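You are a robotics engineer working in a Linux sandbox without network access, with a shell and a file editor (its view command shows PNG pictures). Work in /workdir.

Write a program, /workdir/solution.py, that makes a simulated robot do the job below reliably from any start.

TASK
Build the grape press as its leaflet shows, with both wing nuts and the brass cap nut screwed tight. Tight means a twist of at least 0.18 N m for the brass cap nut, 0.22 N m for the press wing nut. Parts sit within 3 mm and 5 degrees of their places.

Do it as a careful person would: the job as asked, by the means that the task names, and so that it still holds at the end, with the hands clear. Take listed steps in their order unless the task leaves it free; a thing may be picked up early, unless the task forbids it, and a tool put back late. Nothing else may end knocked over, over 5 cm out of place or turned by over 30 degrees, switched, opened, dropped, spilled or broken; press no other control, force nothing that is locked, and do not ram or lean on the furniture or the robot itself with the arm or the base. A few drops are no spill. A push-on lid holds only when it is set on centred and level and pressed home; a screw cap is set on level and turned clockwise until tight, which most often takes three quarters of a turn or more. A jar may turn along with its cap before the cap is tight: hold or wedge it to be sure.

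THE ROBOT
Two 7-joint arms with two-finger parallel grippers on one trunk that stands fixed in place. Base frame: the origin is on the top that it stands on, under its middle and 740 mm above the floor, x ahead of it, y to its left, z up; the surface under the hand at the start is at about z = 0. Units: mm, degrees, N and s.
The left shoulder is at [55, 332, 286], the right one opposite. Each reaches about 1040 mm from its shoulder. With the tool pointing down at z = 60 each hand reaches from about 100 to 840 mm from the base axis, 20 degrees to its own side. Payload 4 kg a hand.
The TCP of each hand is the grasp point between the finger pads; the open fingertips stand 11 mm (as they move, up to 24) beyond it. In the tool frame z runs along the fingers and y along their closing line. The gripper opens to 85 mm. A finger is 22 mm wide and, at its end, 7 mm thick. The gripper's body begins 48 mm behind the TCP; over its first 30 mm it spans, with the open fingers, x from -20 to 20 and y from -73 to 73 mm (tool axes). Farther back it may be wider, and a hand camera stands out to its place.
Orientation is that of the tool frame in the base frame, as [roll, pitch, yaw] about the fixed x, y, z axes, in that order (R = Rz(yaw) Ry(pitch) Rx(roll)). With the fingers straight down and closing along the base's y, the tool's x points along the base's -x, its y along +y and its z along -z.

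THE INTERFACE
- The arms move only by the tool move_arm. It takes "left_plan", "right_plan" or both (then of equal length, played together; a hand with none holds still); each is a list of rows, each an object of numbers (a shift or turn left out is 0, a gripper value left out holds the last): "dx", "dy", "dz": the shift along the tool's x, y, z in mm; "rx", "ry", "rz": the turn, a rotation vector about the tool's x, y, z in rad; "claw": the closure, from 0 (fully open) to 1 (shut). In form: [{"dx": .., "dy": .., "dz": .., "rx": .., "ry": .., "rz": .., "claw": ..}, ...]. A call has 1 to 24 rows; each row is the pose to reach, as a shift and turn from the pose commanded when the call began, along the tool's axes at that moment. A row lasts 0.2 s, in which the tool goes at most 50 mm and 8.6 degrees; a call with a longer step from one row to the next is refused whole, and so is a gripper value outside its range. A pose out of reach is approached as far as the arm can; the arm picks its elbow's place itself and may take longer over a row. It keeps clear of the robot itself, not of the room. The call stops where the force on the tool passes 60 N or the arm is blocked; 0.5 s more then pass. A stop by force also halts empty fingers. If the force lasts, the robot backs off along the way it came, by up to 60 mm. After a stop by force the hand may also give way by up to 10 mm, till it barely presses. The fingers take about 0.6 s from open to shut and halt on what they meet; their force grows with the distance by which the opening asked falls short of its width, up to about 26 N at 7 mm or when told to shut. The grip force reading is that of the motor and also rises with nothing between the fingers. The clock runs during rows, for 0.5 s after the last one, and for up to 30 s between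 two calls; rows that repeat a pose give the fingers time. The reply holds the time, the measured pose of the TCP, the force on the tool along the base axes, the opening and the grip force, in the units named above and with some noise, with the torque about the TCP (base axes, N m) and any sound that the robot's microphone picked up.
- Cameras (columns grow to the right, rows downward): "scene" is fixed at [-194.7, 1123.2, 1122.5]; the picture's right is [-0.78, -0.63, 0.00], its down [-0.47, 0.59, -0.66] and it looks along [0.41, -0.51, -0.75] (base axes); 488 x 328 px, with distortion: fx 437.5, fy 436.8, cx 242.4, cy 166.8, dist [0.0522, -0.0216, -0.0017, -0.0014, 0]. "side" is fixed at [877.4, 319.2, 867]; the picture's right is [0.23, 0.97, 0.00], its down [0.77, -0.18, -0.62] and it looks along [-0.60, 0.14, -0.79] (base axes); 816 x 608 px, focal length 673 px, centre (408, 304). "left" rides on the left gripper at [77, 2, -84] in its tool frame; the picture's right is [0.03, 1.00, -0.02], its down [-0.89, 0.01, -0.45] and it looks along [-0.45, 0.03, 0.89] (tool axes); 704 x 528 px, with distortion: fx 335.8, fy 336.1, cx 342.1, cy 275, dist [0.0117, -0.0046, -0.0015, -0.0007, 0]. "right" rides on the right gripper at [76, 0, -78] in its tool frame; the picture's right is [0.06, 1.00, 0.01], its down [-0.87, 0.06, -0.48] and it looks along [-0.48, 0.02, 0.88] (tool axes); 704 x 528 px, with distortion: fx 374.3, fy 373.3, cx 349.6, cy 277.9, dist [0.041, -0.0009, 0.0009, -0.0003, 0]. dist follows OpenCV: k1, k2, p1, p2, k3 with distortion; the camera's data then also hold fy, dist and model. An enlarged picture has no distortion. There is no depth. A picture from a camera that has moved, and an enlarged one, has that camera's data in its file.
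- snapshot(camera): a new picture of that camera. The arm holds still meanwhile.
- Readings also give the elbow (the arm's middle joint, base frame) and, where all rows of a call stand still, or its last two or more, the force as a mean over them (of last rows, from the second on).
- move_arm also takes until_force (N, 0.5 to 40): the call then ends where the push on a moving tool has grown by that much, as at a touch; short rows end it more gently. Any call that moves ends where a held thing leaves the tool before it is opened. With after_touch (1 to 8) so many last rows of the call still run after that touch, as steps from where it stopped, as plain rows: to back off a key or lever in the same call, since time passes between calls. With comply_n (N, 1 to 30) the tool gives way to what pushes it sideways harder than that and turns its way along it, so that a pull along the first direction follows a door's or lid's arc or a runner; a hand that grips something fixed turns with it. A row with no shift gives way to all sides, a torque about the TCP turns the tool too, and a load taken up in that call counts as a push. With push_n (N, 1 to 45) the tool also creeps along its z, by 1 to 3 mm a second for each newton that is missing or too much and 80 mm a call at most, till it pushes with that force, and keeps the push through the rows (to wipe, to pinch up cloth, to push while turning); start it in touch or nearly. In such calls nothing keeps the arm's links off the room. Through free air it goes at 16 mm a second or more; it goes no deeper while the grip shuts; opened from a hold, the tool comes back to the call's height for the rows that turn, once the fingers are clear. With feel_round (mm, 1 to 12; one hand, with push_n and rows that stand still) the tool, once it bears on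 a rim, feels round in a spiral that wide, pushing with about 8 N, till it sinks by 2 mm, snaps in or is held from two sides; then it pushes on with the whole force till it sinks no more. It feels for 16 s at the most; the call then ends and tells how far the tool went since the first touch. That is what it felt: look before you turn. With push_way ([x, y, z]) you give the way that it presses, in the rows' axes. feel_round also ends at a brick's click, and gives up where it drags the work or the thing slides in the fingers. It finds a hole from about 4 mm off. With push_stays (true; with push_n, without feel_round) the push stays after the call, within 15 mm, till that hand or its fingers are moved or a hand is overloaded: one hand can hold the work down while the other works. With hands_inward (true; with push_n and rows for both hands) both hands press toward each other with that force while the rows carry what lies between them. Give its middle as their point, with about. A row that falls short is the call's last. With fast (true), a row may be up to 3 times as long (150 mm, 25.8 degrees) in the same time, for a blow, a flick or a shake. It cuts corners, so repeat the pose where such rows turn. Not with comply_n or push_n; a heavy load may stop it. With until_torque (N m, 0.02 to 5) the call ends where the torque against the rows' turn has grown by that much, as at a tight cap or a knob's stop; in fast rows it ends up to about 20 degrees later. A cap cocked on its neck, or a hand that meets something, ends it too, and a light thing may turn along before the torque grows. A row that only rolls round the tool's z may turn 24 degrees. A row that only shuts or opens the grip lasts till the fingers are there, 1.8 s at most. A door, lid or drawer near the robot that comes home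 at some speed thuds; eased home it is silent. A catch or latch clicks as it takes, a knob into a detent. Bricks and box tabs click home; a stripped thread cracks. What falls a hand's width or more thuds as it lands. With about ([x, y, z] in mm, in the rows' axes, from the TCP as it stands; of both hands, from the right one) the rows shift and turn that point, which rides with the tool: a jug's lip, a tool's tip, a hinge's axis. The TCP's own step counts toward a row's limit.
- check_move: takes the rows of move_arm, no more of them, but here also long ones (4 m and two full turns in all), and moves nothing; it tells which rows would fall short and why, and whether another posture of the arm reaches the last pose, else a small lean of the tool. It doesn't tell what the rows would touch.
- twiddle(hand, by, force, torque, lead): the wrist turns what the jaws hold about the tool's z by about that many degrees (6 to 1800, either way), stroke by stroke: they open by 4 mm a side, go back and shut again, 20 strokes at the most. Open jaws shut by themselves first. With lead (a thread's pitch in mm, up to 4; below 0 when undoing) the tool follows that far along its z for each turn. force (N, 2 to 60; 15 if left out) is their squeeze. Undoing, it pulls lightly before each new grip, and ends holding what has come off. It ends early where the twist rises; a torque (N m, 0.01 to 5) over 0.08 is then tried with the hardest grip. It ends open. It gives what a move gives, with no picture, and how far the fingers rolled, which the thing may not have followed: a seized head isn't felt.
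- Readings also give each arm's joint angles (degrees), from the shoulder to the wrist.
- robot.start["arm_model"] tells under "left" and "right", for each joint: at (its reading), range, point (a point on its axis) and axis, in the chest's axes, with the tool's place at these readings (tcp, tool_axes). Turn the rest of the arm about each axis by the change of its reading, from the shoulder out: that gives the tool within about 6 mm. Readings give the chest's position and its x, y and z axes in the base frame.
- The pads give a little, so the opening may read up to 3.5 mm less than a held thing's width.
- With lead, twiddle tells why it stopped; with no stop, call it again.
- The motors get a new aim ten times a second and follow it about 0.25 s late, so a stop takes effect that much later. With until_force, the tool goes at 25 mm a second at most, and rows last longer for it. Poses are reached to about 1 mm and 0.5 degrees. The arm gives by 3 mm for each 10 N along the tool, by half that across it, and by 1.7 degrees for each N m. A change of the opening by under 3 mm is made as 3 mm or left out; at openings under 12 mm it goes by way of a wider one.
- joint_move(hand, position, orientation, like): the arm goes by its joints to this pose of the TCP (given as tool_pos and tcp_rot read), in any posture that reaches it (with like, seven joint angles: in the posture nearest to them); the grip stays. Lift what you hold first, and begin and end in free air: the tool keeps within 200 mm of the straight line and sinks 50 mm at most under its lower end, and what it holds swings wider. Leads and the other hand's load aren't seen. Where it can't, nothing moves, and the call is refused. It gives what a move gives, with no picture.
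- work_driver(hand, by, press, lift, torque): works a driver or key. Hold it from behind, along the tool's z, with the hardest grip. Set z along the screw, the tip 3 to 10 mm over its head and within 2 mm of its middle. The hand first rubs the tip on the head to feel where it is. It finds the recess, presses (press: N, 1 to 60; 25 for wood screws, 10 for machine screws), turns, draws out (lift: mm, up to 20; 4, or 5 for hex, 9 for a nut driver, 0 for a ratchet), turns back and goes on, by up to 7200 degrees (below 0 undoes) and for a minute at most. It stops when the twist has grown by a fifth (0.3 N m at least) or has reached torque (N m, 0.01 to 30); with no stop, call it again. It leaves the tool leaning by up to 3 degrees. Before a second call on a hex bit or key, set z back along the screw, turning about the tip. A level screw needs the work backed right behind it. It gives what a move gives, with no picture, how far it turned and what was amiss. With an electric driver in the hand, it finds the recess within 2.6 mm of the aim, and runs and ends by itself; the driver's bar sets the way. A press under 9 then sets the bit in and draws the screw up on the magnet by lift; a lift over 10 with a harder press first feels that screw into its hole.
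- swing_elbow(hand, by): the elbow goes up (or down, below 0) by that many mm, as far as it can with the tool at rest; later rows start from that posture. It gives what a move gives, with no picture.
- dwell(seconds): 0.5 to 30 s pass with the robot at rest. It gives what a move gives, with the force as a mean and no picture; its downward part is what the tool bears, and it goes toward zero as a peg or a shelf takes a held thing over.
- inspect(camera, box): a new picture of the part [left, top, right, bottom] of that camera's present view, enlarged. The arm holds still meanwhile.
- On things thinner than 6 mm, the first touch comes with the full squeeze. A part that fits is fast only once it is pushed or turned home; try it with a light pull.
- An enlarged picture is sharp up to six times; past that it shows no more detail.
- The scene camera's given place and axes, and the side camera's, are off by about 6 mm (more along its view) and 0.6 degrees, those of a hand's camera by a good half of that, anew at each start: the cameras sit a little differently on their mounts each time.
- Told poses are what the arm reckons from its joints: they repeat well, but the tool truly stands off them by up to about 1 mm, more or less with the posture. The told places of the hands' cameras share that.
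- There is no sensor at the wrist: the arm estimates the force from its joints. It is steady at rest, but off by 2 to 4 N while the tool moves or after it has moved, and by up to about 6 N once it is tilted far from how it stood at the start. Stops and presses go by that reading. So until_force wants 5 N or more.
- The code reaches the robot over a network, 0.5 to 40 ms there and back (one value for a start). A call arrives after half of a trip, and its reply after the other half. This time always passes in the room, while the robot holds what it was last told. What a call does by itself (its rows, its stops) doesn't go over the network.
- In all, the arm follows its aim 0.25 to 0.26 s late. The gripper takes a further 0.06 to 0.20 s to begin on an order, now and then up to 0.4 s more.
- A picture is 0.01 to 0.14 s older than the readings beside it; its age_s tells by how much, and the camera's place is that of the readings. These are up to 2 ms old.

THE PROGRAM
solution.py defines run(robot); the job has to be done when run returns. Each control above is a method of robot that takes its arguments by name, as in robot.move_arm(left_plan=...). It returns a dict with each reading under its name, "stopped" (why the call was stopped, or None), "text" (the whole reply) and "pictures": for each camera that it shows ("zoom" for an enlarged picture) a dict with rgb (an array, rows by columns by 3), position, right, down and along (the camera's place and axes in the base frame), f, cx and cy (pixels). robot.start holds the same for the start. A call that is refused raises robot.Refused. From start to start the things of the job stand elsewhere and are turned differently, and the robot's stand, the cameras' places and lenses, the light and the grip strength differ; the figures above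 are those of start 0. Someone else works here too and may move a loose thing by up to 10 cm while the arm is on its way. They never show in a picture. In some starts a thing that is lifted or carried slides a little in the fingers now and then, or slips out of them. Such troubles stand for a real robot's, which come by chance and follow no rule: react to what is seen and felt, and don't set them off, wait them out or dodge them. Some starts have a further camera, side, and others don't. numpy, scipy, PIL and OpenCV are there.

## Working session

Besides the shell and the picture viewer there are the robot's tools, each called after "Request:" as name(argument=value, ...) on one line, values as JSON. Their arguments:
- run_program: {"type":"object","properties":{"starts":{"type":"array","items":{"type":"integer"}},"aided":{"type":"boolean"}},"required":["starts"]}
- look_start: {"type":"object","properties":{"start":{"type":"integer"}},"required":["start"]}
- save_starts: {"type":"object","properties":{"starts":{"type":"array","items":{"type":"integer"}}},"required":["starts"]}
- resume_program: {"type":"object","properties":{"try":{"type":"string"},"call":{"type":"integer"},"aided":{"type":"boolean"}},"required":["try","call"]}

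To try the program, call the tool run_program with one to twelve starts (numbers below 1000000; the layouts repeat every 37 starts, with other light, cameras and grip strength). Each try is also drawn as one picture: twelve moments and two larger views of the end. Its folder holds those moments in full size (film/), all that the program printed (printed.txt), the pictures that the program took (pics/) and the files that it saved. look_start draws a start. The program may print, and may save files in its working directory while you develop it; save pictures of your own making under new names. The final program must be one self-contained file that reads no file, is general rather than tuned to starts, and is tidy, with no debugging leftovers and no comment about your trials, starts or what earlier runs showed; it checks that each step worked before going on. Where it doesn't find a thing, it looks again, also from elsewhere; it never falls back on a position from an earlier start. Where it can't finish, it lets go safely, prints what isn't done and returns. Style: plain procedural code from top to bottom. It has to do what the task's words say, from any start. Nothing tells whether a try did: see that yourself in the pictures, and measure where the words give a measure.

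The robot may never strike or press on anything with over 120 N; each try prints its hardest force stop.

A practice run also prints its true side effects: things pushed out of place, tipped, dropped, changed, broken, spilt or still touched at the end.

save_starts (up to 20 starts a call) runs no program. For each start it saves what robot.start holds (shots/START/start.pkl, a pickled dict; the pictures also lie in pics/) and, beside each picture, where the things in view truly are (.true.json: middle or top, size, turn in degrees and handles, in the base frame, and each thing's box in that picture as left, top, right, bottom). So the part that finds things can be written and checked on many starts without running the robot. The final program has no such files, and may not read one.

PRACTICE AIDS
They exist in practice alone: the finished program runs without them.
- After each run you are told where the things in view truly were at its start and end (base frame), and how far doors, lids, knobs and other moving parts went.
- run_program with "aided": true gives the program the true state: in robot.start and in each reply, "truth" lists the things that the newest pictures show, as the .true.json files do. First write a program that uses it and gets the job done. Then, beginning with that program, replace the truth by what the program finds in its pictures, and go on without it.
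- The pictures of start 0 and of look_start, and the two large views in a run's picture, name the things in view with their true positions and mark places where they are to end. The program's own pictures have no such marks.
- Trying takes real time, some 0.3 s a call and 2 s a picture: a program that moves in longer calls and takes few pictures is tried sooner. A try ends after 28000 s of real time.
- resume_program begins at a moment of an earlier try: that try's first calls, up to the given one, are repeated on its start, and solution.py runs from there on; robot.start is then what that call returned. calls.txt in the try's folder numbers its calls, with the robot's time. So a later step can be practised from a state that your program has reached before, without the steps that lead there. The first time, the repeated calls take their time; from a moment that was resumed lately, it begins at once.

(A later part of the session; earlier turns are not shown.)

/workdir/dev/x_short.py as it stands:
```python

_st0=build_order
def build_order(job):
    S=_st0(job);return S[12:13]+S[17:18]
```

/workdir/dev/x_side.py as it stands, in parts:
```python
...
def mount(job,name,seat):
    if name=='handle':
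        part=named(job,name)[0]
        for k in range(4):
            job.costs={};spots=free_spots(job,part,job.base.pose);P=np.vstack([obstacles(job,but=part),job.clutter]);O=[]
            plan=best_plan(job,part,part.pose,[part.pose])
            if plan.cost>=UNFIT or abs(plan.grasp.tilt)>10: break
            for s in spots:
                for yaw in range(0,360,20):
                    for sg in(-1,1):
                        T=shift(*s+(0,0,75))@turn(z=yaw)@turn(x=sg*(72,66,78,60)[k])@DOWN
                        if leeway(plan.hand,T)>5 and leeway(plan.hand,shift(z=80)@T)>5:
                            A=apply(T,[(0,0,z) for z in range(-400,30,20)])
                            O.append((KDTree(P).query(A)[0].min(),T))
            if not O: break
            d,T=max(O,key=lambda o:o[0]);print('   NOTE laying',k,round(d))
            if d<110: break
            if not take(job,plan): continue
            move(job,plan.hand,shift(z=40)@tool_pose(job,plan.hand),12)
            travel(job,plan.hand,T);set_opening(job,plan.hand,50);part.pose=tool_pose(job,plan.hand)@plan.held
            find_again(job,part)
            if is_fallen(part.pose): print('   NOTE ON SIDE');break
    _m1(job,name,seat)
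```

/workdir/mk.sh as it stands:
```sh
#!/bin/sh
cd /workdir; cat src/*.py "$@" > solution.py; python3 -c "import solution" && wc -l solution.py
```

Request:
run_program(starts=[155,1,5,9])

```text
start 155: the program ran to its end; ended at 263 s after 122 calls; force stops 0; side effects: none; picture: runs/068_start155/film.png
truly, at the start (base frame, mm): grape press base middle [311.0, -71.0, 87.0], turned -65.0 degrees; strainer disc middle [133.0, -209.0, 4.0], turned 4.0 degrees; oak stave middle [38.0, 182.0, 51.0], turned 99.0 degrees; oak stave middle [78.0, 188.0, 51.0], turned 99.0 degrees; oak stave middle [119.0, 194.0, 51.0], turned 99.0 degrees; oak stave middle [159.0, 201.0, 51.0], turned 99.0 degrees; oak stave middle [200.0, 207.0, 51.0], turned 98.0 degrees; oak stave middle [48.0, 118.0, 51.0], turned 99.0 degrees; oak stave middle [88.0, 124.0, 51.0], turned 99.0 degrees; oak stave middle [129.0, 131.0, 51.0], turned 102.0 degrees; oak stave middle [169.0, 137.0, 51.0], turned 99.0 degrees; oak stave middle [210.0, 144.0, 51.0], turned 99.0 degrees; basket hoop middle [565.0, -144.0, 8.0], turned -155.0 degrees; press crossbar middle [293.0, 212.0, 41.0], turned -54.0 degrees; spindle handle middle [454.0, 11.0, -1.0], turned 135.0 degrees; thick washer middle [357.0, -227.0, -4.0], turned 95.0 degrees
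truly, at the end (base frame, mm): grape press base middle [311.0, -71.0, 87.0], turned -65.0 degrees; strainer disc middle [133.0, -209.0, 4.0], turned 4.0 degrees; oak stave middle [38.0, 182.0, 51.0], turned 99.0 degrees; oak stave middle [78.0, 188.0, 51.0], turned 99.0 degrees; oak stave middle [119.0, 194.0, 51.0], turned 99.0 degrees; oak stave middle [159.0, 201.0, 51.0], turned 99.0 degrees; oak stave middle [200.0, 207.0, 51.0], turned 98.0 degrees; oak stave middle [48.0, 118.0, 51.0], turned 99.0 degrees; oak stave middle [88.0, 124.0, 51.0], turned 99.0 degrees; oak stave middle [129.0, 131.0, 51.0], turned 102.0 degrees; oak stave middle [169.0, 137.0, 51.0], turned 99.0 degrees; oak stave middle [210.0, 144.0, 51.0], turned 99.0 degrees; basket hoop middle [565.0, -144.0, 8.0], turned -155.0 degrees; press crossbar middle [319.0, -66.0, 154.0], turned -65.0 degrees; spindle handle middle [319.0, -66.0, 188.0], turned 115.0 degrees; thick washer middle [357.0, -227.0, -4.0], turned 95.0 degrees

start 1: the program ran to its end; ended at 286 s after 131 calls; force stops 0; side effects: none; picture: runs/068_start1/film.png
truly, at the start (base frame, mm): grape press base middle [365.0, 41.0, 88.0], turned -122.0 degrees; strainer disc middle [104.0, 116.0, 7.0], turned -154.0 degrees; oak stave middle [660.0, 360.0, 53.0], turned -62.0 degrees; oak stave middle [625.0, 342.0, 53.0], turned -62.0 degrees; oak stave middle [590.0, 324.0, 53.0], turned 117.0 degrees; oak stave middle [555.0, 305.0, 53.0], turned -62.0 degrees; oak stave middle [520.0, 287.0, 53.0], turned -62.0 degrees; oak stave middle [632.0, 416.0, 53.0], turned -62.0 degrees; oak stave middle [596.0, 397.0, 53.0], turned 118.0 degrees; oak stave middle [561.0, 379.0, 53.0],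 turned -62.0 degrees; oak stave middle [526.0, 361.0, 53.0], turned -64.0 degrees; oak stave middle [491.0, 342.0, 53.0], turned -62.0 degrees; basket hoop middle [499.0, -228.0, 12.0], turned 96.0 degrees; press crossbar middle [301.0, 303.0, 44.0], turned -10.0 degrees; spindle handle middle [547.0, 94.0, 3.0], turned 103.0 degrees; thick washer middle [356.0, -105.0, 0.0], turned 32.0 degrees
truly, at the end (base frame, mm): grape press base middle [365.0, 41.0, 88.0], turned -122.0 degrees; strainer disc middle [104.0, 116.0, 7.0], turned -154.0 degrees; oak stave middle [660.0, 360.0, 53.0], turned -62.0 degrees; oak stave middle [625.0, 342.0, 53.0], turned -62.0 degrees; oak stave middle [590.0, 324.0, 53.0], turned 117.0 degrees; oak stave middle [555.0, 305.0, 53.0], turned -62.0 degrees; oak stave middle [520.0, 287.0, 53.0], turned -62.0 degrees; oak stave middle [632.0, 416.0, 53.0], turned -62.0 degrees; oak stave middle [596.0, 397.0, 53.0], turned 118.0 degrees; oak stave middle [561.0, 379.0, 53.0], turned -62.0 degrees; oak stave middle [526.0, 361.0, 53.0], turned -64.0 degrees; oak stave middle [491.0, 342.0, 53.0], turned -62.0 degrees; basket hoop middle [499.0, -228.0, 12.0], turned 96.0 degrees; press crossbar middle [373.0, 37.0, 152.0], turned 58.0 degrees; spindle handle middle [373.0, 37.0, 186.0], turned -122.0 degrees; thick washer middle [356.0, -105.0, 0.0], turned 32.0 degrees

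start 5: the program ran to its end; ended at 274 s after 127 calls; force stops 0; side effects: none; picture: runs/068_start5/film.png
truly, at the start (base frame, mm): grape press base middle [447.0, -102.0, 94.0], turned -125.0 degrees; strainer disc middle [656.0, -200.0, 9.0], turned -160.0 degrees; oak stave middle [332.0, 158.0, 57.0], turned -78.0 degrees; oak stave middle [291.0, 150.0, 57.0], turned 105.0 degrees; oak stave middle [250.0, 142.0, 57.0], turned -77.0 degrees; oak stave middle [210.0, 133.0, 57.0], turned -78.0 degrees; oak stave middle [169.0, 125.0, 57.0], turned -78.0 degrees; oak stave middle [318.0, 222.0, 57.0], turned -78.0 degrees; oak stave middle [278.0, 214.0, 57.0], turned -78.0 degrees; oak stave middle [237.0, 205.0, 57.0], turned -78.0 degrees; oak stave middle [196.0, 197.0, 57.0], turned -78.0 degrees; oak stave middle [156.0, 189.0, 57.0], turned -78.0 degrees; basket hoop middle [663.0, 102.0, 14.0], turned 3.0 degrees; press crossbar middle [196.0, -136.0, 47.0], turned -72.0 degrees; spindle handle middle [446.0, 142.0, 4.0], turned -150.0 degrees; thick washer middle [635.0, -16.0, 1.0], turned -108.0 degrees
truly, at the end (base frame, mm): grape press base middle [447.0, -102.0, 94.0], turned -125.0 degrees; strainer disc middle [656.0, -200.0, 9.0], turned -160.0 degrees; oak stave middle [332.0, 158.0, 57.0], turned -78.0 degrees; oak stave middle [291.0, 150.0, 57.0], turned 105.0 degrees; oak stave middle [250.0, 142.0, 57.0], turned -77.0 degrees; oak stave middle [210.0, 133.0, 57.0], turned -78.0 degrees; oak stave middle [169.0, 125.0, 57.0], turned -78.0 degrees; oak stave middle [318.0, 222.0, 57.0], turned -78.0 degrees; oak stave middle [278.0, 214.0, 57.0], turned -78.0 degrees; oak stave middle [237.0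, 205.0, 57.0], turned -78.0 degrees; oak stave middle [196.0, 197.0, 57.0], turned -78.0 degrees; oak stave middle [156.0, 189.0, 57.0], turned -78.0 degrees; basket hoop middle [663.0, 102.0, 14.0], turned 3.0 degrees; press crossbar middle [456.0, -109.0, 161.0], turned 55.0 degrees; spindle handle middle [456.0, -109.0, 196.0], turned -125.0 degrees; thick washer middle [635.0, -16.0, 1.0], turned -108.0 degrees

start 9: the program ran to its end; ended at 243 s after 114 calls; force stops 0; side effects: none; picture: runs/068_start9/film.png
truly, at the start (base frame, mm): grape press base middle [162.0, 560.0, 94.0], turned -90.0 degrees; strainer disc middle [-18.0, 439.0, 10.0], turned 155.0 degrees; oak stave middle [-10.0, 800.0, 57.0], turned -84.0 degrees; oak stave middle [31.0, 802.0, 57.0], turned 93.0 degrees; oak stave middle [90.0, 805.0, 57.0], turned 92.0 degrees; oak stave middle [114.0, 806.0, 57.0], turned 93.0 degrees; oak stave middle [155.0, 808.0, 57.0], turned 93.0 degrees; oak stave middle [-7.0, 735.0, 57.0], turned -85.0 degrees; oak stave middle [34.0, 737.0, 57.0], turned 93.0 degrees; oak stave middle [75.0, 739.0, 57.0], turned 93.0 degrees; oak stave middle [117.0, 741.0, 57.0], turned 93.0 degrees; oak stave middle [158.0, 743.0, 57.0], turned 93.0 degrees; basket hoop middle [373.0, 376.0, 14.0], turned -66.0 degrees; press crossbar middle [293.0, 793.0, 48.0], turned -66.0 degrees; spindle handle middle [348.0, 627.0, 5.0], turned -178.0 degrees; thick washer middle [160.0, 340.0, 2.0], turned -106.0 degrees
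truly, at the end (base frame, mm): grape press base middle [162.0, 560.0, 94.0], turned -90.0 degrees; strainer disc middle [-18.0, 439.0, 10.0], turned 155.0 degrees; oak stave middle [-10.0, 800.0, 57.0], turned -84.0 degrees; oak stave middle [31.0, 802.0, 57.0], turned 93.0 degrees; oak stave middle [90.0, 805.0, 57.0], turned 92.0 degrees; oak stave middle [114.0, 806.0, 57.0], turned 93.0 degrees; oak stave middle [155.0, 808.0, 57.0], turned 93.0 degrees; oak stave middle [-7.0, 735.0, 57.0], turned -85.0 degrees; oak stave middle [34.0, 737.0, 57.0], turned 93.0 degrees; oak stave middle [75.0, 739.0, 57.0], turned 93.0 degrees; oak stave middle [117.0, 741.0, 57.0], turned 93.0 degrees; oak stave middle [158.0, 743.0, 57.0], turned 93.0 degrees; basket hoop middle [373.0, 376.0, 14.0], turned -66.0 degrees; press crossbar middle [172.0, 560.0, 161.0], turned 90.0 degrees; spindle handle middle [172.0, 560.0, 196.0], turned 90.0 degrees; thick washer middle [160.0, 340.0, 2.0], turned -106.0 degrees
```

```bash
cd /workdir && for s in 155 1 5 9; do echo == $s; sed -n '/#1 call/,$p' runs/068_start$s/printed.txt | cut -c1-200 | head -30; done
```

```text
== 155
#1 call 96 handle
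   NOTE laying 0 94
[t224 w205 p38] TAKE handle (452.4 10.5 -8.3 y-44.7 l0.0) right cost 2.1 w 17 tilt 0 (452.4 10.5 18.1 y-44.7 l0.0) -> (318.8 -67.2 207.2 y-65.0 l0.0)
   sight p38 True 0.57 sh 1.00 [ 0.9  1.2 -0.3] [0.  0.  0.1]
   guide p39 0.49 sh 1.00 [-0.1  0.2 -0.2] [ 0.   0.1 -0.1]
   took t239.4 True w 0.6 37.0 [1.9, 1.9, 0.5]
   base p40 0.75 sh 0.29 [-0.8  0.6  0.1] [-0.  0.  0.]
   held p42 0.42 sh 1.00 [ 0.4 -0.  -0.4] [-0.1 -0.2 -0.1] w 0.6
   short -0.2 [-0.2 -0.2]
   sight p43 True 0.57 sh 0.96 [-0.2 -0.7 -0.3] [-1. -0. -0.]
[t263 w238 p44] END
                                                                                                                                                                                                        
== 1
#1 call 105 handle
   NOTE laying 0 98
[t242 w215 p42] TAKE handle (546.5 95.9 -3.5 y-76.8 l0.0) right cost 0.9 w 16 tilt 0 (546.5 95.9 22.8 y-76.8 l0.0) -> (373.0 36.2 205.4 y58.5 l0.0)
   sight p42 True 0.57 sh 1.00 [ 1.3  0.2 -0.2] [ 0.  0. -0.]
   guide p43 0.42 sh 1.00 [ 0.1  0.4 -0.2] [0.  0.1 0. ]
   took t259.2 True w 0.4 39.9 [0.8, -1.4, 2.1]
   base p44 0.73 sh 0.27 [0.9 0.9 0.2] [ 0.   0.  -0.1]
   held p46 0.52 sh 1.00 [-0.5 -0.1 -0.5] [0.1 0.5 0.1] w 0.4
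   short -0.8 [ 0.1 -0.4]
   sight p47 True 0.55 sh 0.97 [ 0.2  0.1 -0.5] [0.3 0.2 0. ]
[t286 w251 p48] END
                                                                                                                                                                                                        
== 5
#1 call 101 handle
   NOTE laying 0 104
[t236 w210 p41] TAKE handle (445.1 144.4 -4.0 y30.1 l0.0) left cost 0.8 w 17 tilt 0 (445.1 144.4 22.4 y30.1 l0.0) -> (455.1 -107.3 214.2 y54.8 l0.0)
   sight p41 True 0.50 sh 1.00 [-0.8 -1.7 -0.1] [-0.  0.  0.]
   guide p42 0.36 sh 1.00 [-0.2  0.4  0.1] [ 0.   0.1 -0.2]
   took t251.1 True w 0.3 45.0 [-1.6, 1.1, -1.2]
   base p43 0.69 sh 0.37 [-0.1 -0.7  0.2] [ 0.  0. -0.]
   held p45 0.32 sh 0.94 [-0.2  0.1 -0.1] [ 0.1 -0.4 -0.2] w 0.3
   short -0.1 [-0.  -0.7]
   sight p46 True 0.49 sh 0.98 [-0.1 -0.3 -0. ] [ 2.2 -0.1  0.1]
[t274 w242 p47] END
                                                                                                                                                                                                        
== 9
#1 call 88 handle
   NOTE laying 0 98
[t204 w181 p33] TAKE handle (347.1 626.7 -1.4 y2.1 l0.0) left cost 0.8 w 17 tilt 0 (347.1 626.7 25.0 y-177.9 l0.0) -> (171.7 559.6 215.0 y90.0 l0.0)
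   sight p33 True 0.51 sh 1.00 [-0.5 -0.4 -0.6] [ 0. -0.  0.]
   guide p34 0.47 sh 1.00 [ 0.4 -0.  -0.2] [ 0.   0.1 -0. ]
   took t219.6 True w 0.8 26.8 [0.1, -1.1, 2.8]
   base p35 0.65 sh 0.37 [ 0.4 -0.5  0.2] [-0. -0.  0.]
   held p37 0.48 sh 0.98 [ 0.4  0.2 -0. ] [ 0.  -0.2  0.4] w 0.8
   short -1.0 [ 0.1 -0.1]
   sight p38 True 0.48 sh 0.97 [-0.2 -0.3 -0.9] [-0.7  0.   0.1]
[t243 w217 p39] END
                                                                                                                                                                                                        
```

```bash
cd /workdir && sed -i 's/if d<110: break/if d<80: break/; s/for k in range(4):/for k in range(6):/; s/(72,66,78,60)\[k\]/(72,66,78,60,70,55)[k]/' dev/x_side.py && ./mk.sh dev/x_side.py dev/x_short.py dev/x_log.py
```

```text
1928 solution.py
```

Request:
run_program(starts=[155,1,5,9])

```text
start 155: the program ran to its end; ended at 550 s after 215 calls; force stops 0; side effects: none; picture: runs/069_start155/film.png
truly, at the start (base frame, mm): grape press base middle [311.0, -71.0, 87.0], turned -65.0 degrees; strainer disc middle [133.0, -209.0, 4.0], turned 4.0 degrees; oak stave middle [38.0, 182.0, 51.0], turned 99.0 degrees; oak stave middle [78.0, 188.0, 51.0], turned 99.0 degrees; oak stave middle [119.0, 194.0, 51.0], turned 99.0 degrees; oak stave middle [159.0, 201.0, 51.0], turned 99.0 degrees; oak stave middle [200.0, 207.0, 51.0], turned 98.0 degrees; oak stave middle [48.0, 118.0, 51.0], turned 99.0 degrees; oak stave middle [88.0, 124.0, 51.0], turned 99.0 degrees; oak stave middle [129.0, 131.0, 51.0], turned 102.0 degrees; oak stave middle [169.0, 137.0, 51.0], turned 99.0 degrees; oak stave middle [210.0, 144.0, 51.0],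 turned 99.0 degrees; basket hoop middle [565.0, -144.0, 8.0], turned -155.0 degrees; press crossbar middle [293.0, 212.0, 41.0], turned -54.0 degrees; spindle handle middle [454.0, 11.0, -1.0], turned 135.0 degrees; thick washer middle [357.0, -227.0, -4.0], turned 95.0 degrees
truly, at the end (base frame, mm): grape press base middle [311.0, -71.0, 87.0], turned -65.0 degrees; strainer disc middle [133.0, -209.0, 4.0], turned 4.0 degrees; oak stave middle [38.0, 182.0, 51.0], turned 99.0 degrees; oak stave middle [78.0, 188.0, 51.0], turned 99.0 degrees; oak stave middle [119.0, 194.0, 51.0], turned 99.0 degrees; oak stave middle [159.0, 201.0, 51.0], turned 99.0 degrees; oak stave middle [200.0, 207.0, 51.0], turned 98.0 degrees; oak stave middle [48.0, 118.0, 51.0], turned 99.0 degrees; oak stave middle [88.0, 124.0, 51.0], turned 99.0 degrees; oak stave middle [129.0, 131.0, 51.0], turned 102.0 degrees; oak stave middle [169.0, 137.0, 51.0], turned 99.0 degrees; oak stave middle [210.0, 144.0, 51.0], turned 99.0 degrees; basket hoop middle [565.0, -144.0, 8.0], turned -155.0 degrees; press crossbar middle [319.0, -66.0, 154.0], turned -65.0 degrees; spindle handle middle [318.0, -66.0, 188.0], turned -65.0 degrees; thick washer middle [357.0, -227.0, -4.0], turned 95.0 degrees

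start 1: the program ran to its end; ended at 802 s after 293 calls; force stops 0; side effects: none; picture: runs/069_start1/film.png
truly, at the start (base frame, mm): grape press base middle [365.0, 41.0, 88.0], turned -122.0 degrees; strainer disc middle [104.0, 116.0, 7.0], turned -154.0 degrees; oak stave middle [660.0, 360.0, 53.0], turned -62.0 degrees; oak stave middle [625.0, 342.0, 53.0], turned -62.0 degrees; oak stave middle [590.0, 324.0, 53.0], turned 117.0 degrees; oak stave middle [555.0, 305.0, 53.0], turned -62.0 degrees; oak stave middle [520.0, 287.0, 53.0], turned -62.0 degrees; oak stave middle [632.0, 416.0, 53.0], turned -62.0 degrees; oak stave middle [596.0, 397.0, 53.0], turned 118.0 degrees; oak stave middle [561.0, 379.0, 53.0], turned -62.0 degrees; oak stave middle [526.0, 361.0, 53.0], turned -64.0 degrees; oak stave middle [491.0, 342.0, 53.0], turned -62.0 degrees; basket hoop middle [499.0, -228.0, 12.0], turned 96.0 degrees; press crossbar middle [301.0, 303.0, 44.0], turned -10.0 degrees; spindle handle middle [547.0, 94.0, 3.0], turned 103.0 degrees; thick washer middle [356.0, -105.0, 0.0], turned 32.0 degrees
truly, at the end (base frame, mm): grape press base middle [365.0, 41.0, 88.0], turned -122.0 degrees; strainer disc middle [104.0, 116.0, 7.0], turned -154.0 degrees; oak stave middle [660.0, 360.0, 53.0], turned -62.0 degrees; oak stave middle [625.0, 342.0, 53.0], turned -62.0 degrees; oak stave middle [590.0, 324.0, 53.0], turned 117.0 degrees; oak stave middle [555.0, 305.0, 53.0], turned -62.0 degrees; oak stave middle [520.0, 287.0, 53.0], turned -62.0 degrees; oak stave middle [632.0, 416.0, 53.0], turned -62.0 degrees; oak stave middle [596.0, 397.0, 53.0], turned 118.0 degrees; oak stave middle [561.0, 379.0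, 53.0], turned -62.0 degrees; oak stave middle [526.0, 361.0, 53.0], turned -64.0 degrees; oak stave middle [491.0, 342.0, 53.0], turned -62.0 degrees; basket hoop middle [499.0, -228.0, 12.0], turned 96.0 degrees; press crossbar middle [373.0, 36.0, 152.0], turned 58.0 degrees; spindle handle middle [373.0, 36.0, 186.0], turned 58.0 degrees; thick washer middle [356.0, -105.0, 0.0], turned 32.0 degrees

start 5: the program ran to its end; ended at 937 s after 335 calls; force stops 0; side effects: none; picture: runs/069_start5/film.png
truly, at the start (base frame, mm): grape press base middle [447.0, -102.0, 94.0], turned -125.0 degrees; strainer disc middle [656.0, -200.0, 9.0], turned -160.0 degrees; oak stave middle [332.0, 158.0, 57.0], turned -78.0 degrees; oak stave middle [291.0, 150.0, 57.0], turned 105.0 degrees; oak stave middle [250.0, 142.0, 57.0], turned -77.0 degrees; oak stave middle [210.0, 133.0, 57.0], turned -78.0 degrees; oak stave middle [169.0, 125.0, 57.0], turned -78.0 degrees; oak stave middle [318.0, 222.0, 57.0], turned -78.0 degrees; oak stave middle [278.0, 214.0, 57.0], turned -78.0 degrees; oak stave middle [237.0, 205.0, 57.0], turned -78.0 degrees; oak stave middle [196.0, 197.0, 57.0], turned -78.0 degrees; oak stave middle [156.0, 189.0, 57.0], turned -78.0 degrees; basket hoop middle [663.0, 102.0, 14.0], turned 3.0 degrees; press crossbar middle [196.0, -136.0, 47.0], turned -72.0 degrees; spindle handle middle [446.0, 142.0, 4.0], turned -150.0 degrees; thick washer middle [635.0, -16.0, 1.0], turned -108.0 degrees
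truly, at the end (base frame, mm): grape press base middle [447.0, -102.0, 94.0], turned -125.0 degrees; strainer disc middle [656.0, -200.0, 9.0], turned -160.0 degrees; oak stave middle [332.0, 158.0, 57.0], turned -78.0 degrees; oak stave middle [291.0, 150.0, 57.0], turned 105.0 degrees; oak stave middle [250.0, 142.0, 57.0], turned -77.0 degrees; oak stave middle [210.0, 133.0, 57.0], turned -78.0 degrees; oak stave middle [169.0, 125.0, 57.0], turned -78.0 degrees; oak stave middle [318.0, 222.0, 57.0], turned -78.0 degrees; oak stave middle [278.0, 214.0, 57.0], turned -78.0 degrees; oak stave middle [237.0, 205.0, 57.0], turned -78.0 degrees; oak stave middle [196.0, 197.0, 57.0], turned -78.0 degrees; oak stave middle [156.0, 189.0, 57.0], turned -78.0 degrees; basket hoop middle [663.0, 102.0, 14.0], turned 3.0 degrees; press crossbar middle [455.0, -109.0, 161.0], turned 55.0 degrees; spindle handle middle [455.0, -109.0, 196.0], turned 55.0 degrees; thick washer middle [635.0, -16.0, 1.0], turned -108.0 degrees

start 9: the program ran to its end; ended at 605 s after 232 calls; force stops 0; side effects: none; picture: runs/069_start9/film.png
truly, at the start (base frame, mm): grape press base middle [162.0, 560.0, 94.0], turned -90.0 degrees; strainer disc middle [-18.0, 439.0, 10.0], turned 155.0 degrees; oak stave middle [-10.0, 800.0, 57.0], turned -84.0 degrees; oak stave middle [31.0, 802.0, 57.0], turned 93.0 degrees; oak stave middle [90.0, 805.0, 57.0], turned 92.0 degrees; oak stave middle [114.0, 806.0, 57.0], turned 93.0 degrees; oak stave middle [155.0, 808.0, 57.0], turned 93.0 degrees; oak stave middle [-7.0, 735.0, 57.0], turned -85.0 degrees; oak stave middle [34.0, 737.0, 57.0], turned 93.0 degrees; oak stave middle [75.0, 739.0, 57.0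], turned 93.0 degrees; oak stave middle [117.0, 741.0, 57.0], turned 93.0 degrees; oak stave middle [158.0, 743.0, 57.0], turned 93.0 degrees; basket hoop middle [373.0, 376.0, 14.0], turned -66.0 degrees; press crossbar middle [293.0, 793.0, 48.0], turned -66.0 degrees; spindle handle middle [348.0, 627.0, 5.0], turned -178.0 degrees; thick washer middle [160.0, 340.0, 2.0], turned -106.0 degrees
truly, at the end (base frame, mm): grape press base middle [162.0, 560.0, 94.0], turned -90.0 degrees; strainer disc middle [-18.0, 439.0, 10.0], turned 155.0 degrees; oak stave middle [-10.0, 800.0, 57.0], turned -84.0 degrees; oak stave middle [31.0, 802.0, 57.0], turned 93.0 degrees; oak stave middle [90.0, 805.0, 57.0], turned 92.0 degrees; oak stave middle [114.0, 806.0, 57.0], turned 93.0 degrees; oak stave middle [155.0, 808.0, 57.0], turned 93.0 degrees; oak stave middle [-7.0, 735.0, 57.0], turned -85.0 degrees; oak stave middle [34.0, 737.0, 57.0], turned 93.0 degrees; oak stave middle [75.0, 739.0, 57.0], turned 93.0 degrees; oak stave middle [117.0, 741.0, 57.0], turned 93.0 degrees; oak stave middle [158.0, 743.0, 57.0], turned 93.0 degrees; basket hoop middle [373.0, 376.0, 14.0], turned -66.0 degrees; press crossbar middle [172.0, 561.0, 161.0], turned 90.0 degrees; spindle handle middle [172.0, 561.0, 196.0], turned 90.0 degrees; thick washer middle [160.0, 340.0, 2.0], turned -106.0 degrees
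```

```bash
cd /workdir && for s in 155 1 5 9; do echo == $s; sed -n '/#1 call/,$p' runs/069_start$s/printed.txt | grep -v "sight p.*True\|guide\|took.*True\|NOTE search\|base p\|held p\|^ *$" | cut -c1-170 | head -40; done
```

```text
== 155
#1 call 96 handle
   NOTE laying 0 94
[t220 w204 p38] TAKE handle (453.1 10.4 -8.6 y-44.8 l0.0) right cost 2.2 w 17 tilt -10 (453.8 9.7 18.8 y135.2 l10.0) -> (453.8 9.7 18.8 y135.2 l10.0)
[t318 w388 p47]   found again handle (263.2 -268.1 2.4 y-167.4 l90.0)
   NOTE ON SIDE
[t318 w389 p47] TAKE handle (266.2 -281.5 2.4 y-167.4 l90.0) left cost 33.5 w 14 tilt 0 (264.7 -274.8 29.9 y12.6 l0.0) -> (349.8 151.0 24.4 y162.6 l42.3)
   !send c145 t352.8 left 10 row 10: the held thing left the tool (351.4 150.6 110.7 y162.9 l42.4) 
[t449 w577 p59]   found again handle (307.7 35.7 -8.3 y-11.0 l0.0)
[t449 w584 p59] NOTE DRAG cost 92 tilt 40 [308.  36.  -1.] [342. 130.  -1.]
[t493 w618 p62]   found again handle (343.1 131.2 -8.7 y-9.0 l0.0)
[t493 w618 p62] TAKE handle (343.1 131.2 -8.7 y-9.0 l0.0) right cost 1.1 w 17 tilt 0 (343.1 131.1 17.7 y-9.0 l0.0) -> (319.2 -67.1 206.9 y114.9 l0.0)
   short 0.0 [-0.1 -0.1]
[t550 w658 p68] END
== 1
#1 call 103 handle
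   NOTE laying 0 97
[t230 w212 p42] TAKE handle (546.1 94.9 -3.4 y-76.8 l0.0) right cost 0.0 w 16 tilt 0 (546.2 94.9 22.9 y-76.8 l0.0) -> (546.2 94.9 22.9 y-76.8 l0.0)
   !send c114 t247.9 right 4 row 4: the held thing left the tool (547.1 95.4 63.1 y-77.1 l0.2) 
[t504 w621 p71]   found again handle (547.7 94.8 -5.4 y110.6 l0.0)
   NOTE laying 1 164
[t504 w622 p71] TAKE handle (547.7 94.8 -5.4 y110.6 l0.0) left cost 0.0 w 16 tilt 0 (547.7 94.8 20.9 y110.6 l0.0) -> (547.7 94.8 20.9 y110.6 l0.0)
[t603 w736 p80]   found again handle (295.6 267.7 6.8 y19.6 l90.0)
   NOTE ON SIDE
[t603 w738 p80] TAKE handle (300.0 255.3 6.8 y19.6 l90.0) right cost 33.5 w 13 tilt 0 (297.8 261.5 34.0 y19.6 l0.0) -> (519.7 -82.3 29.1 y-10.4 l42.3)
   short -0.9 [ 0.2 -0.7]
   straighten left (171.5 661.6 398.8 y71.7 l0.2) [ 49 -38  70  86  37 105 -44] [-71   5   0  84   0  91   0] None 6.9s
[t763 w914 p92]   found again handle (522.8 -66.4 -2.9 y-10.6 l0.0)
[t763 w914 p92] TAKE handle (522.8 -66.4 -2.9 y-10.6 l0.0) right cost 0.9 w 16 tilt 0 (522.8 -66.4 23.4 y-10.6 l0.0) -> (373.1 36.1 205.6 y58.4 l0.0)
   short -0.6 [ 0.1 -0.4]
[t802 w944 p98] END
== 5
#1 call 101 handle
   NOTE laying 0 104
[t239 w213 p41] TAKE handle (444.8 143.9 -3.1 y30.0 l0.0) left cost 0.0 w 17 tilt 0 (444.8 143.9 23.3 y30.0 l0.0) -> (444.8 143.9 23.3 y30.0 l0.0)
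[t348 w400 p50]   found again handle (513.9 124.6 -1.8 y118.6 l0.0)
   NOTE laying 1 106
[t348 w401 p50] TAKE handle (513.9 124.6 -1.8 y118.6 l0.0) left cost 0.0 w 17 tilt 0 (514.0 124.6 24.6 y118.6 l0.0) -> (514.0 124.6 24.6 y118.6 l0.0)
[t454 w555 p59]   found again handle (468.0 101.4 -2.2 y-86.2 l0.0)
   NOTE laying 2 98
[t454 w556 p59] TAKE handle (468.0 101.4 -2.2 y-86.2 l0.0) left cost 0.0 w 17 tilt 0 (468.0 101.4 24.2 y93.8 l0.0) -> (468.0 101.4 24.2 y93.8 l0.0)
   ~call 186 heard: thud
[t579 w694 p68]   found again handle (416.9 -271.4 -4.5 y-94.2 l0.0)
   NOTE laying 3 125
[t579 w695 p68] TAKE handle (416.9 -271.4 -4.5 y-94.2 l0.0) right cost 2.6 w 17 tilt 10 (416.8 -272.4 22.8 y-94.2 l10.0) -> (416.8 -272.4 22.8 y-94.2 l10.0)
[t673 w814 p77]   found again handle (147.0 -129.3 -0.5 y137.1 l0.0)
   NOTE laying 4 106
[t673 w814 p77] TAKE handle (147.0 -129.3 -0.5 y137.1 l0.0) left cost 0.3 w 17 tilt 0 (147.0 -129.3 25.9 y-42.9 l0.0) -> (147.0 -129.3 25.9 y-42.9 l0.0)
[t779 w943 p86]   found again handle (462.6 96.2 -1.7 y128.1 l0.0)
   NOTE laying 5 142
[t779 w945 p86] TAKE handle (462.6 96.2 -1.7 y128.1 l0.0) right cost 0.3 w 17 tilt 0 (462.5 96.2 24.7 y128.1 l0.0) -> (462.5 96.2 24.7 y128.1 l0.0)
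   straighten right (234.5 -107.6 359.2 y130.0 l0.2) [-27  -8 -67  99  -8  84  92] [ 34  -4 -16 100  -1  83  80] None 3.6s
[t883 w1075 p95]   found again handle (199.8 -71.4 -1.7 y175.6 l0.0)
[t883 w1075 p95] TAKE handle (199.8 -71.4 -1.7 y175.6 l0.0) left cost 1.1 w 17 tilt 0 (199.8 -71.4 24.7 y175.6 l0.0) -> (455.2 -107.3 214.3 y-125.2 l0.0)
   short 0.3 [-0.   0.2]
[t937 w1115 p101] END
== 9
#1 call 86 handle
   NOTE laying 0 98
[t194 w176 p33] TAKE handle (345.8 626.3 -1.1 y2.0 l0.0) left cost 0.0 w 17 tilt 0 (345.8 626.3 25.3 y-178.0 l0.0) -> (345.8 626.3 25.3 y-178.0 l0.0)
   refused joint_move it found no way there; nothing moved
   straighten left (258.1 8.8 380.2 y-79.4 l22.2) [ -88  -30 -127   67   -7  109   39] [ -88  -30 -127   67   -7  109   39] None 0.0s
   straighten left (258.3 300.4 378.3 y-79.4 l22.0) [-122   26 -129  108   -2   86   72] [-25 -13  -1 109 -20  94 105] None 7.2s
[t335 w387 p42]   found again handle (3.4 159.8 11.9 y-98.5 l90.0)
   NOTE ON SIDE
[t335 w388 p42] TAKE handle (3.4 159.8 11.9 y-98.5 l90.0) right cost 33.4 w 14 tilt 0 (-3.4 160.9 39.4 y81.5 l0.0) -> (14.3 153.7 31.8 y71.5 l42.3)
   short 1.6 [-0.   0.1]
   straighten right (169.0 -662.9 401.9 y-72.2 l0.3) [-14   7  68  86  -6  92   9] [-67   5   5  84   0  91   0] None 3.8s
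   straighten right (199.0 126.3 496.5 y122.1 l22.0) [ 24  18 -67  65  15  85  35] [62  9 -7 66 -7 84 51] None 3.5s
   straighten right (165.2 -662.5 398.5 y-72.0 l0.1) [-14   7  69  86  -7  91  10] [-69   5   4  85   0  91   1] None 3.8s
[t500 w578 p54]   found again handle (-1.1 156.0 1.4 y-108.5 l0.0)
[t500 w579 p54] TAKE handle (-1.1 156.0 1.4 y-108.5 l0.0) right cost 31.2 w 17 tilt 0 (-1.1 156.0 27.8 y71.5 l0.0) -> (-3.7 159.7 25.3 y180.0 l0.0)
   straighten right (204.4 120.3 486.9 y121.8 l21.6) [ 22  17 -67  67  14  84  37] [63  8 -5 68 -7 83 52] None 6.6s
   short -2.5 [0.6 0. ]
[t540 w612 p57] TAKE handle (-3.3 159.8 -3.5 y0.2 l0.0) left cost 23.2 w 17 tilt 32 (-8.1 159.7 25.1 y-179.8 l32.0) -> (171.3 564.5 217.1 y90.0 l32.0)
   short -0.7 [ 0.3 -0. ]
   straighten left (171.5 611.1 359.6 y89.6 l0.6) [ 13 -11  70 100  10  84 -34] [-61  -2   8  99   0  83 -21] None 4.6s
[t605 w659 p63] END
```

```bash
cd /workdir && ./mk.sh dev/x_log.py && python3 tmp/lint.py; awk 'length>120' src/*.py
```

```text
1898 solution.py
unused globals []
add_to_map unused {'layers'} undefined set() shadows set()
grasps unused {'pose'} undefined set() shadows set()
_pic unused {'frame'} undefined set() shadows set()
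_snap unused {'a'} undefined set() shadows set()
_ph unused {'job'} undefined set() shadows set()
_sw unused {'plan'} undefined set() shadows set()
_sr unused {'r'} undefined set() shadows set()
run unused {None} undefined {'traceback'} shadows set()
```

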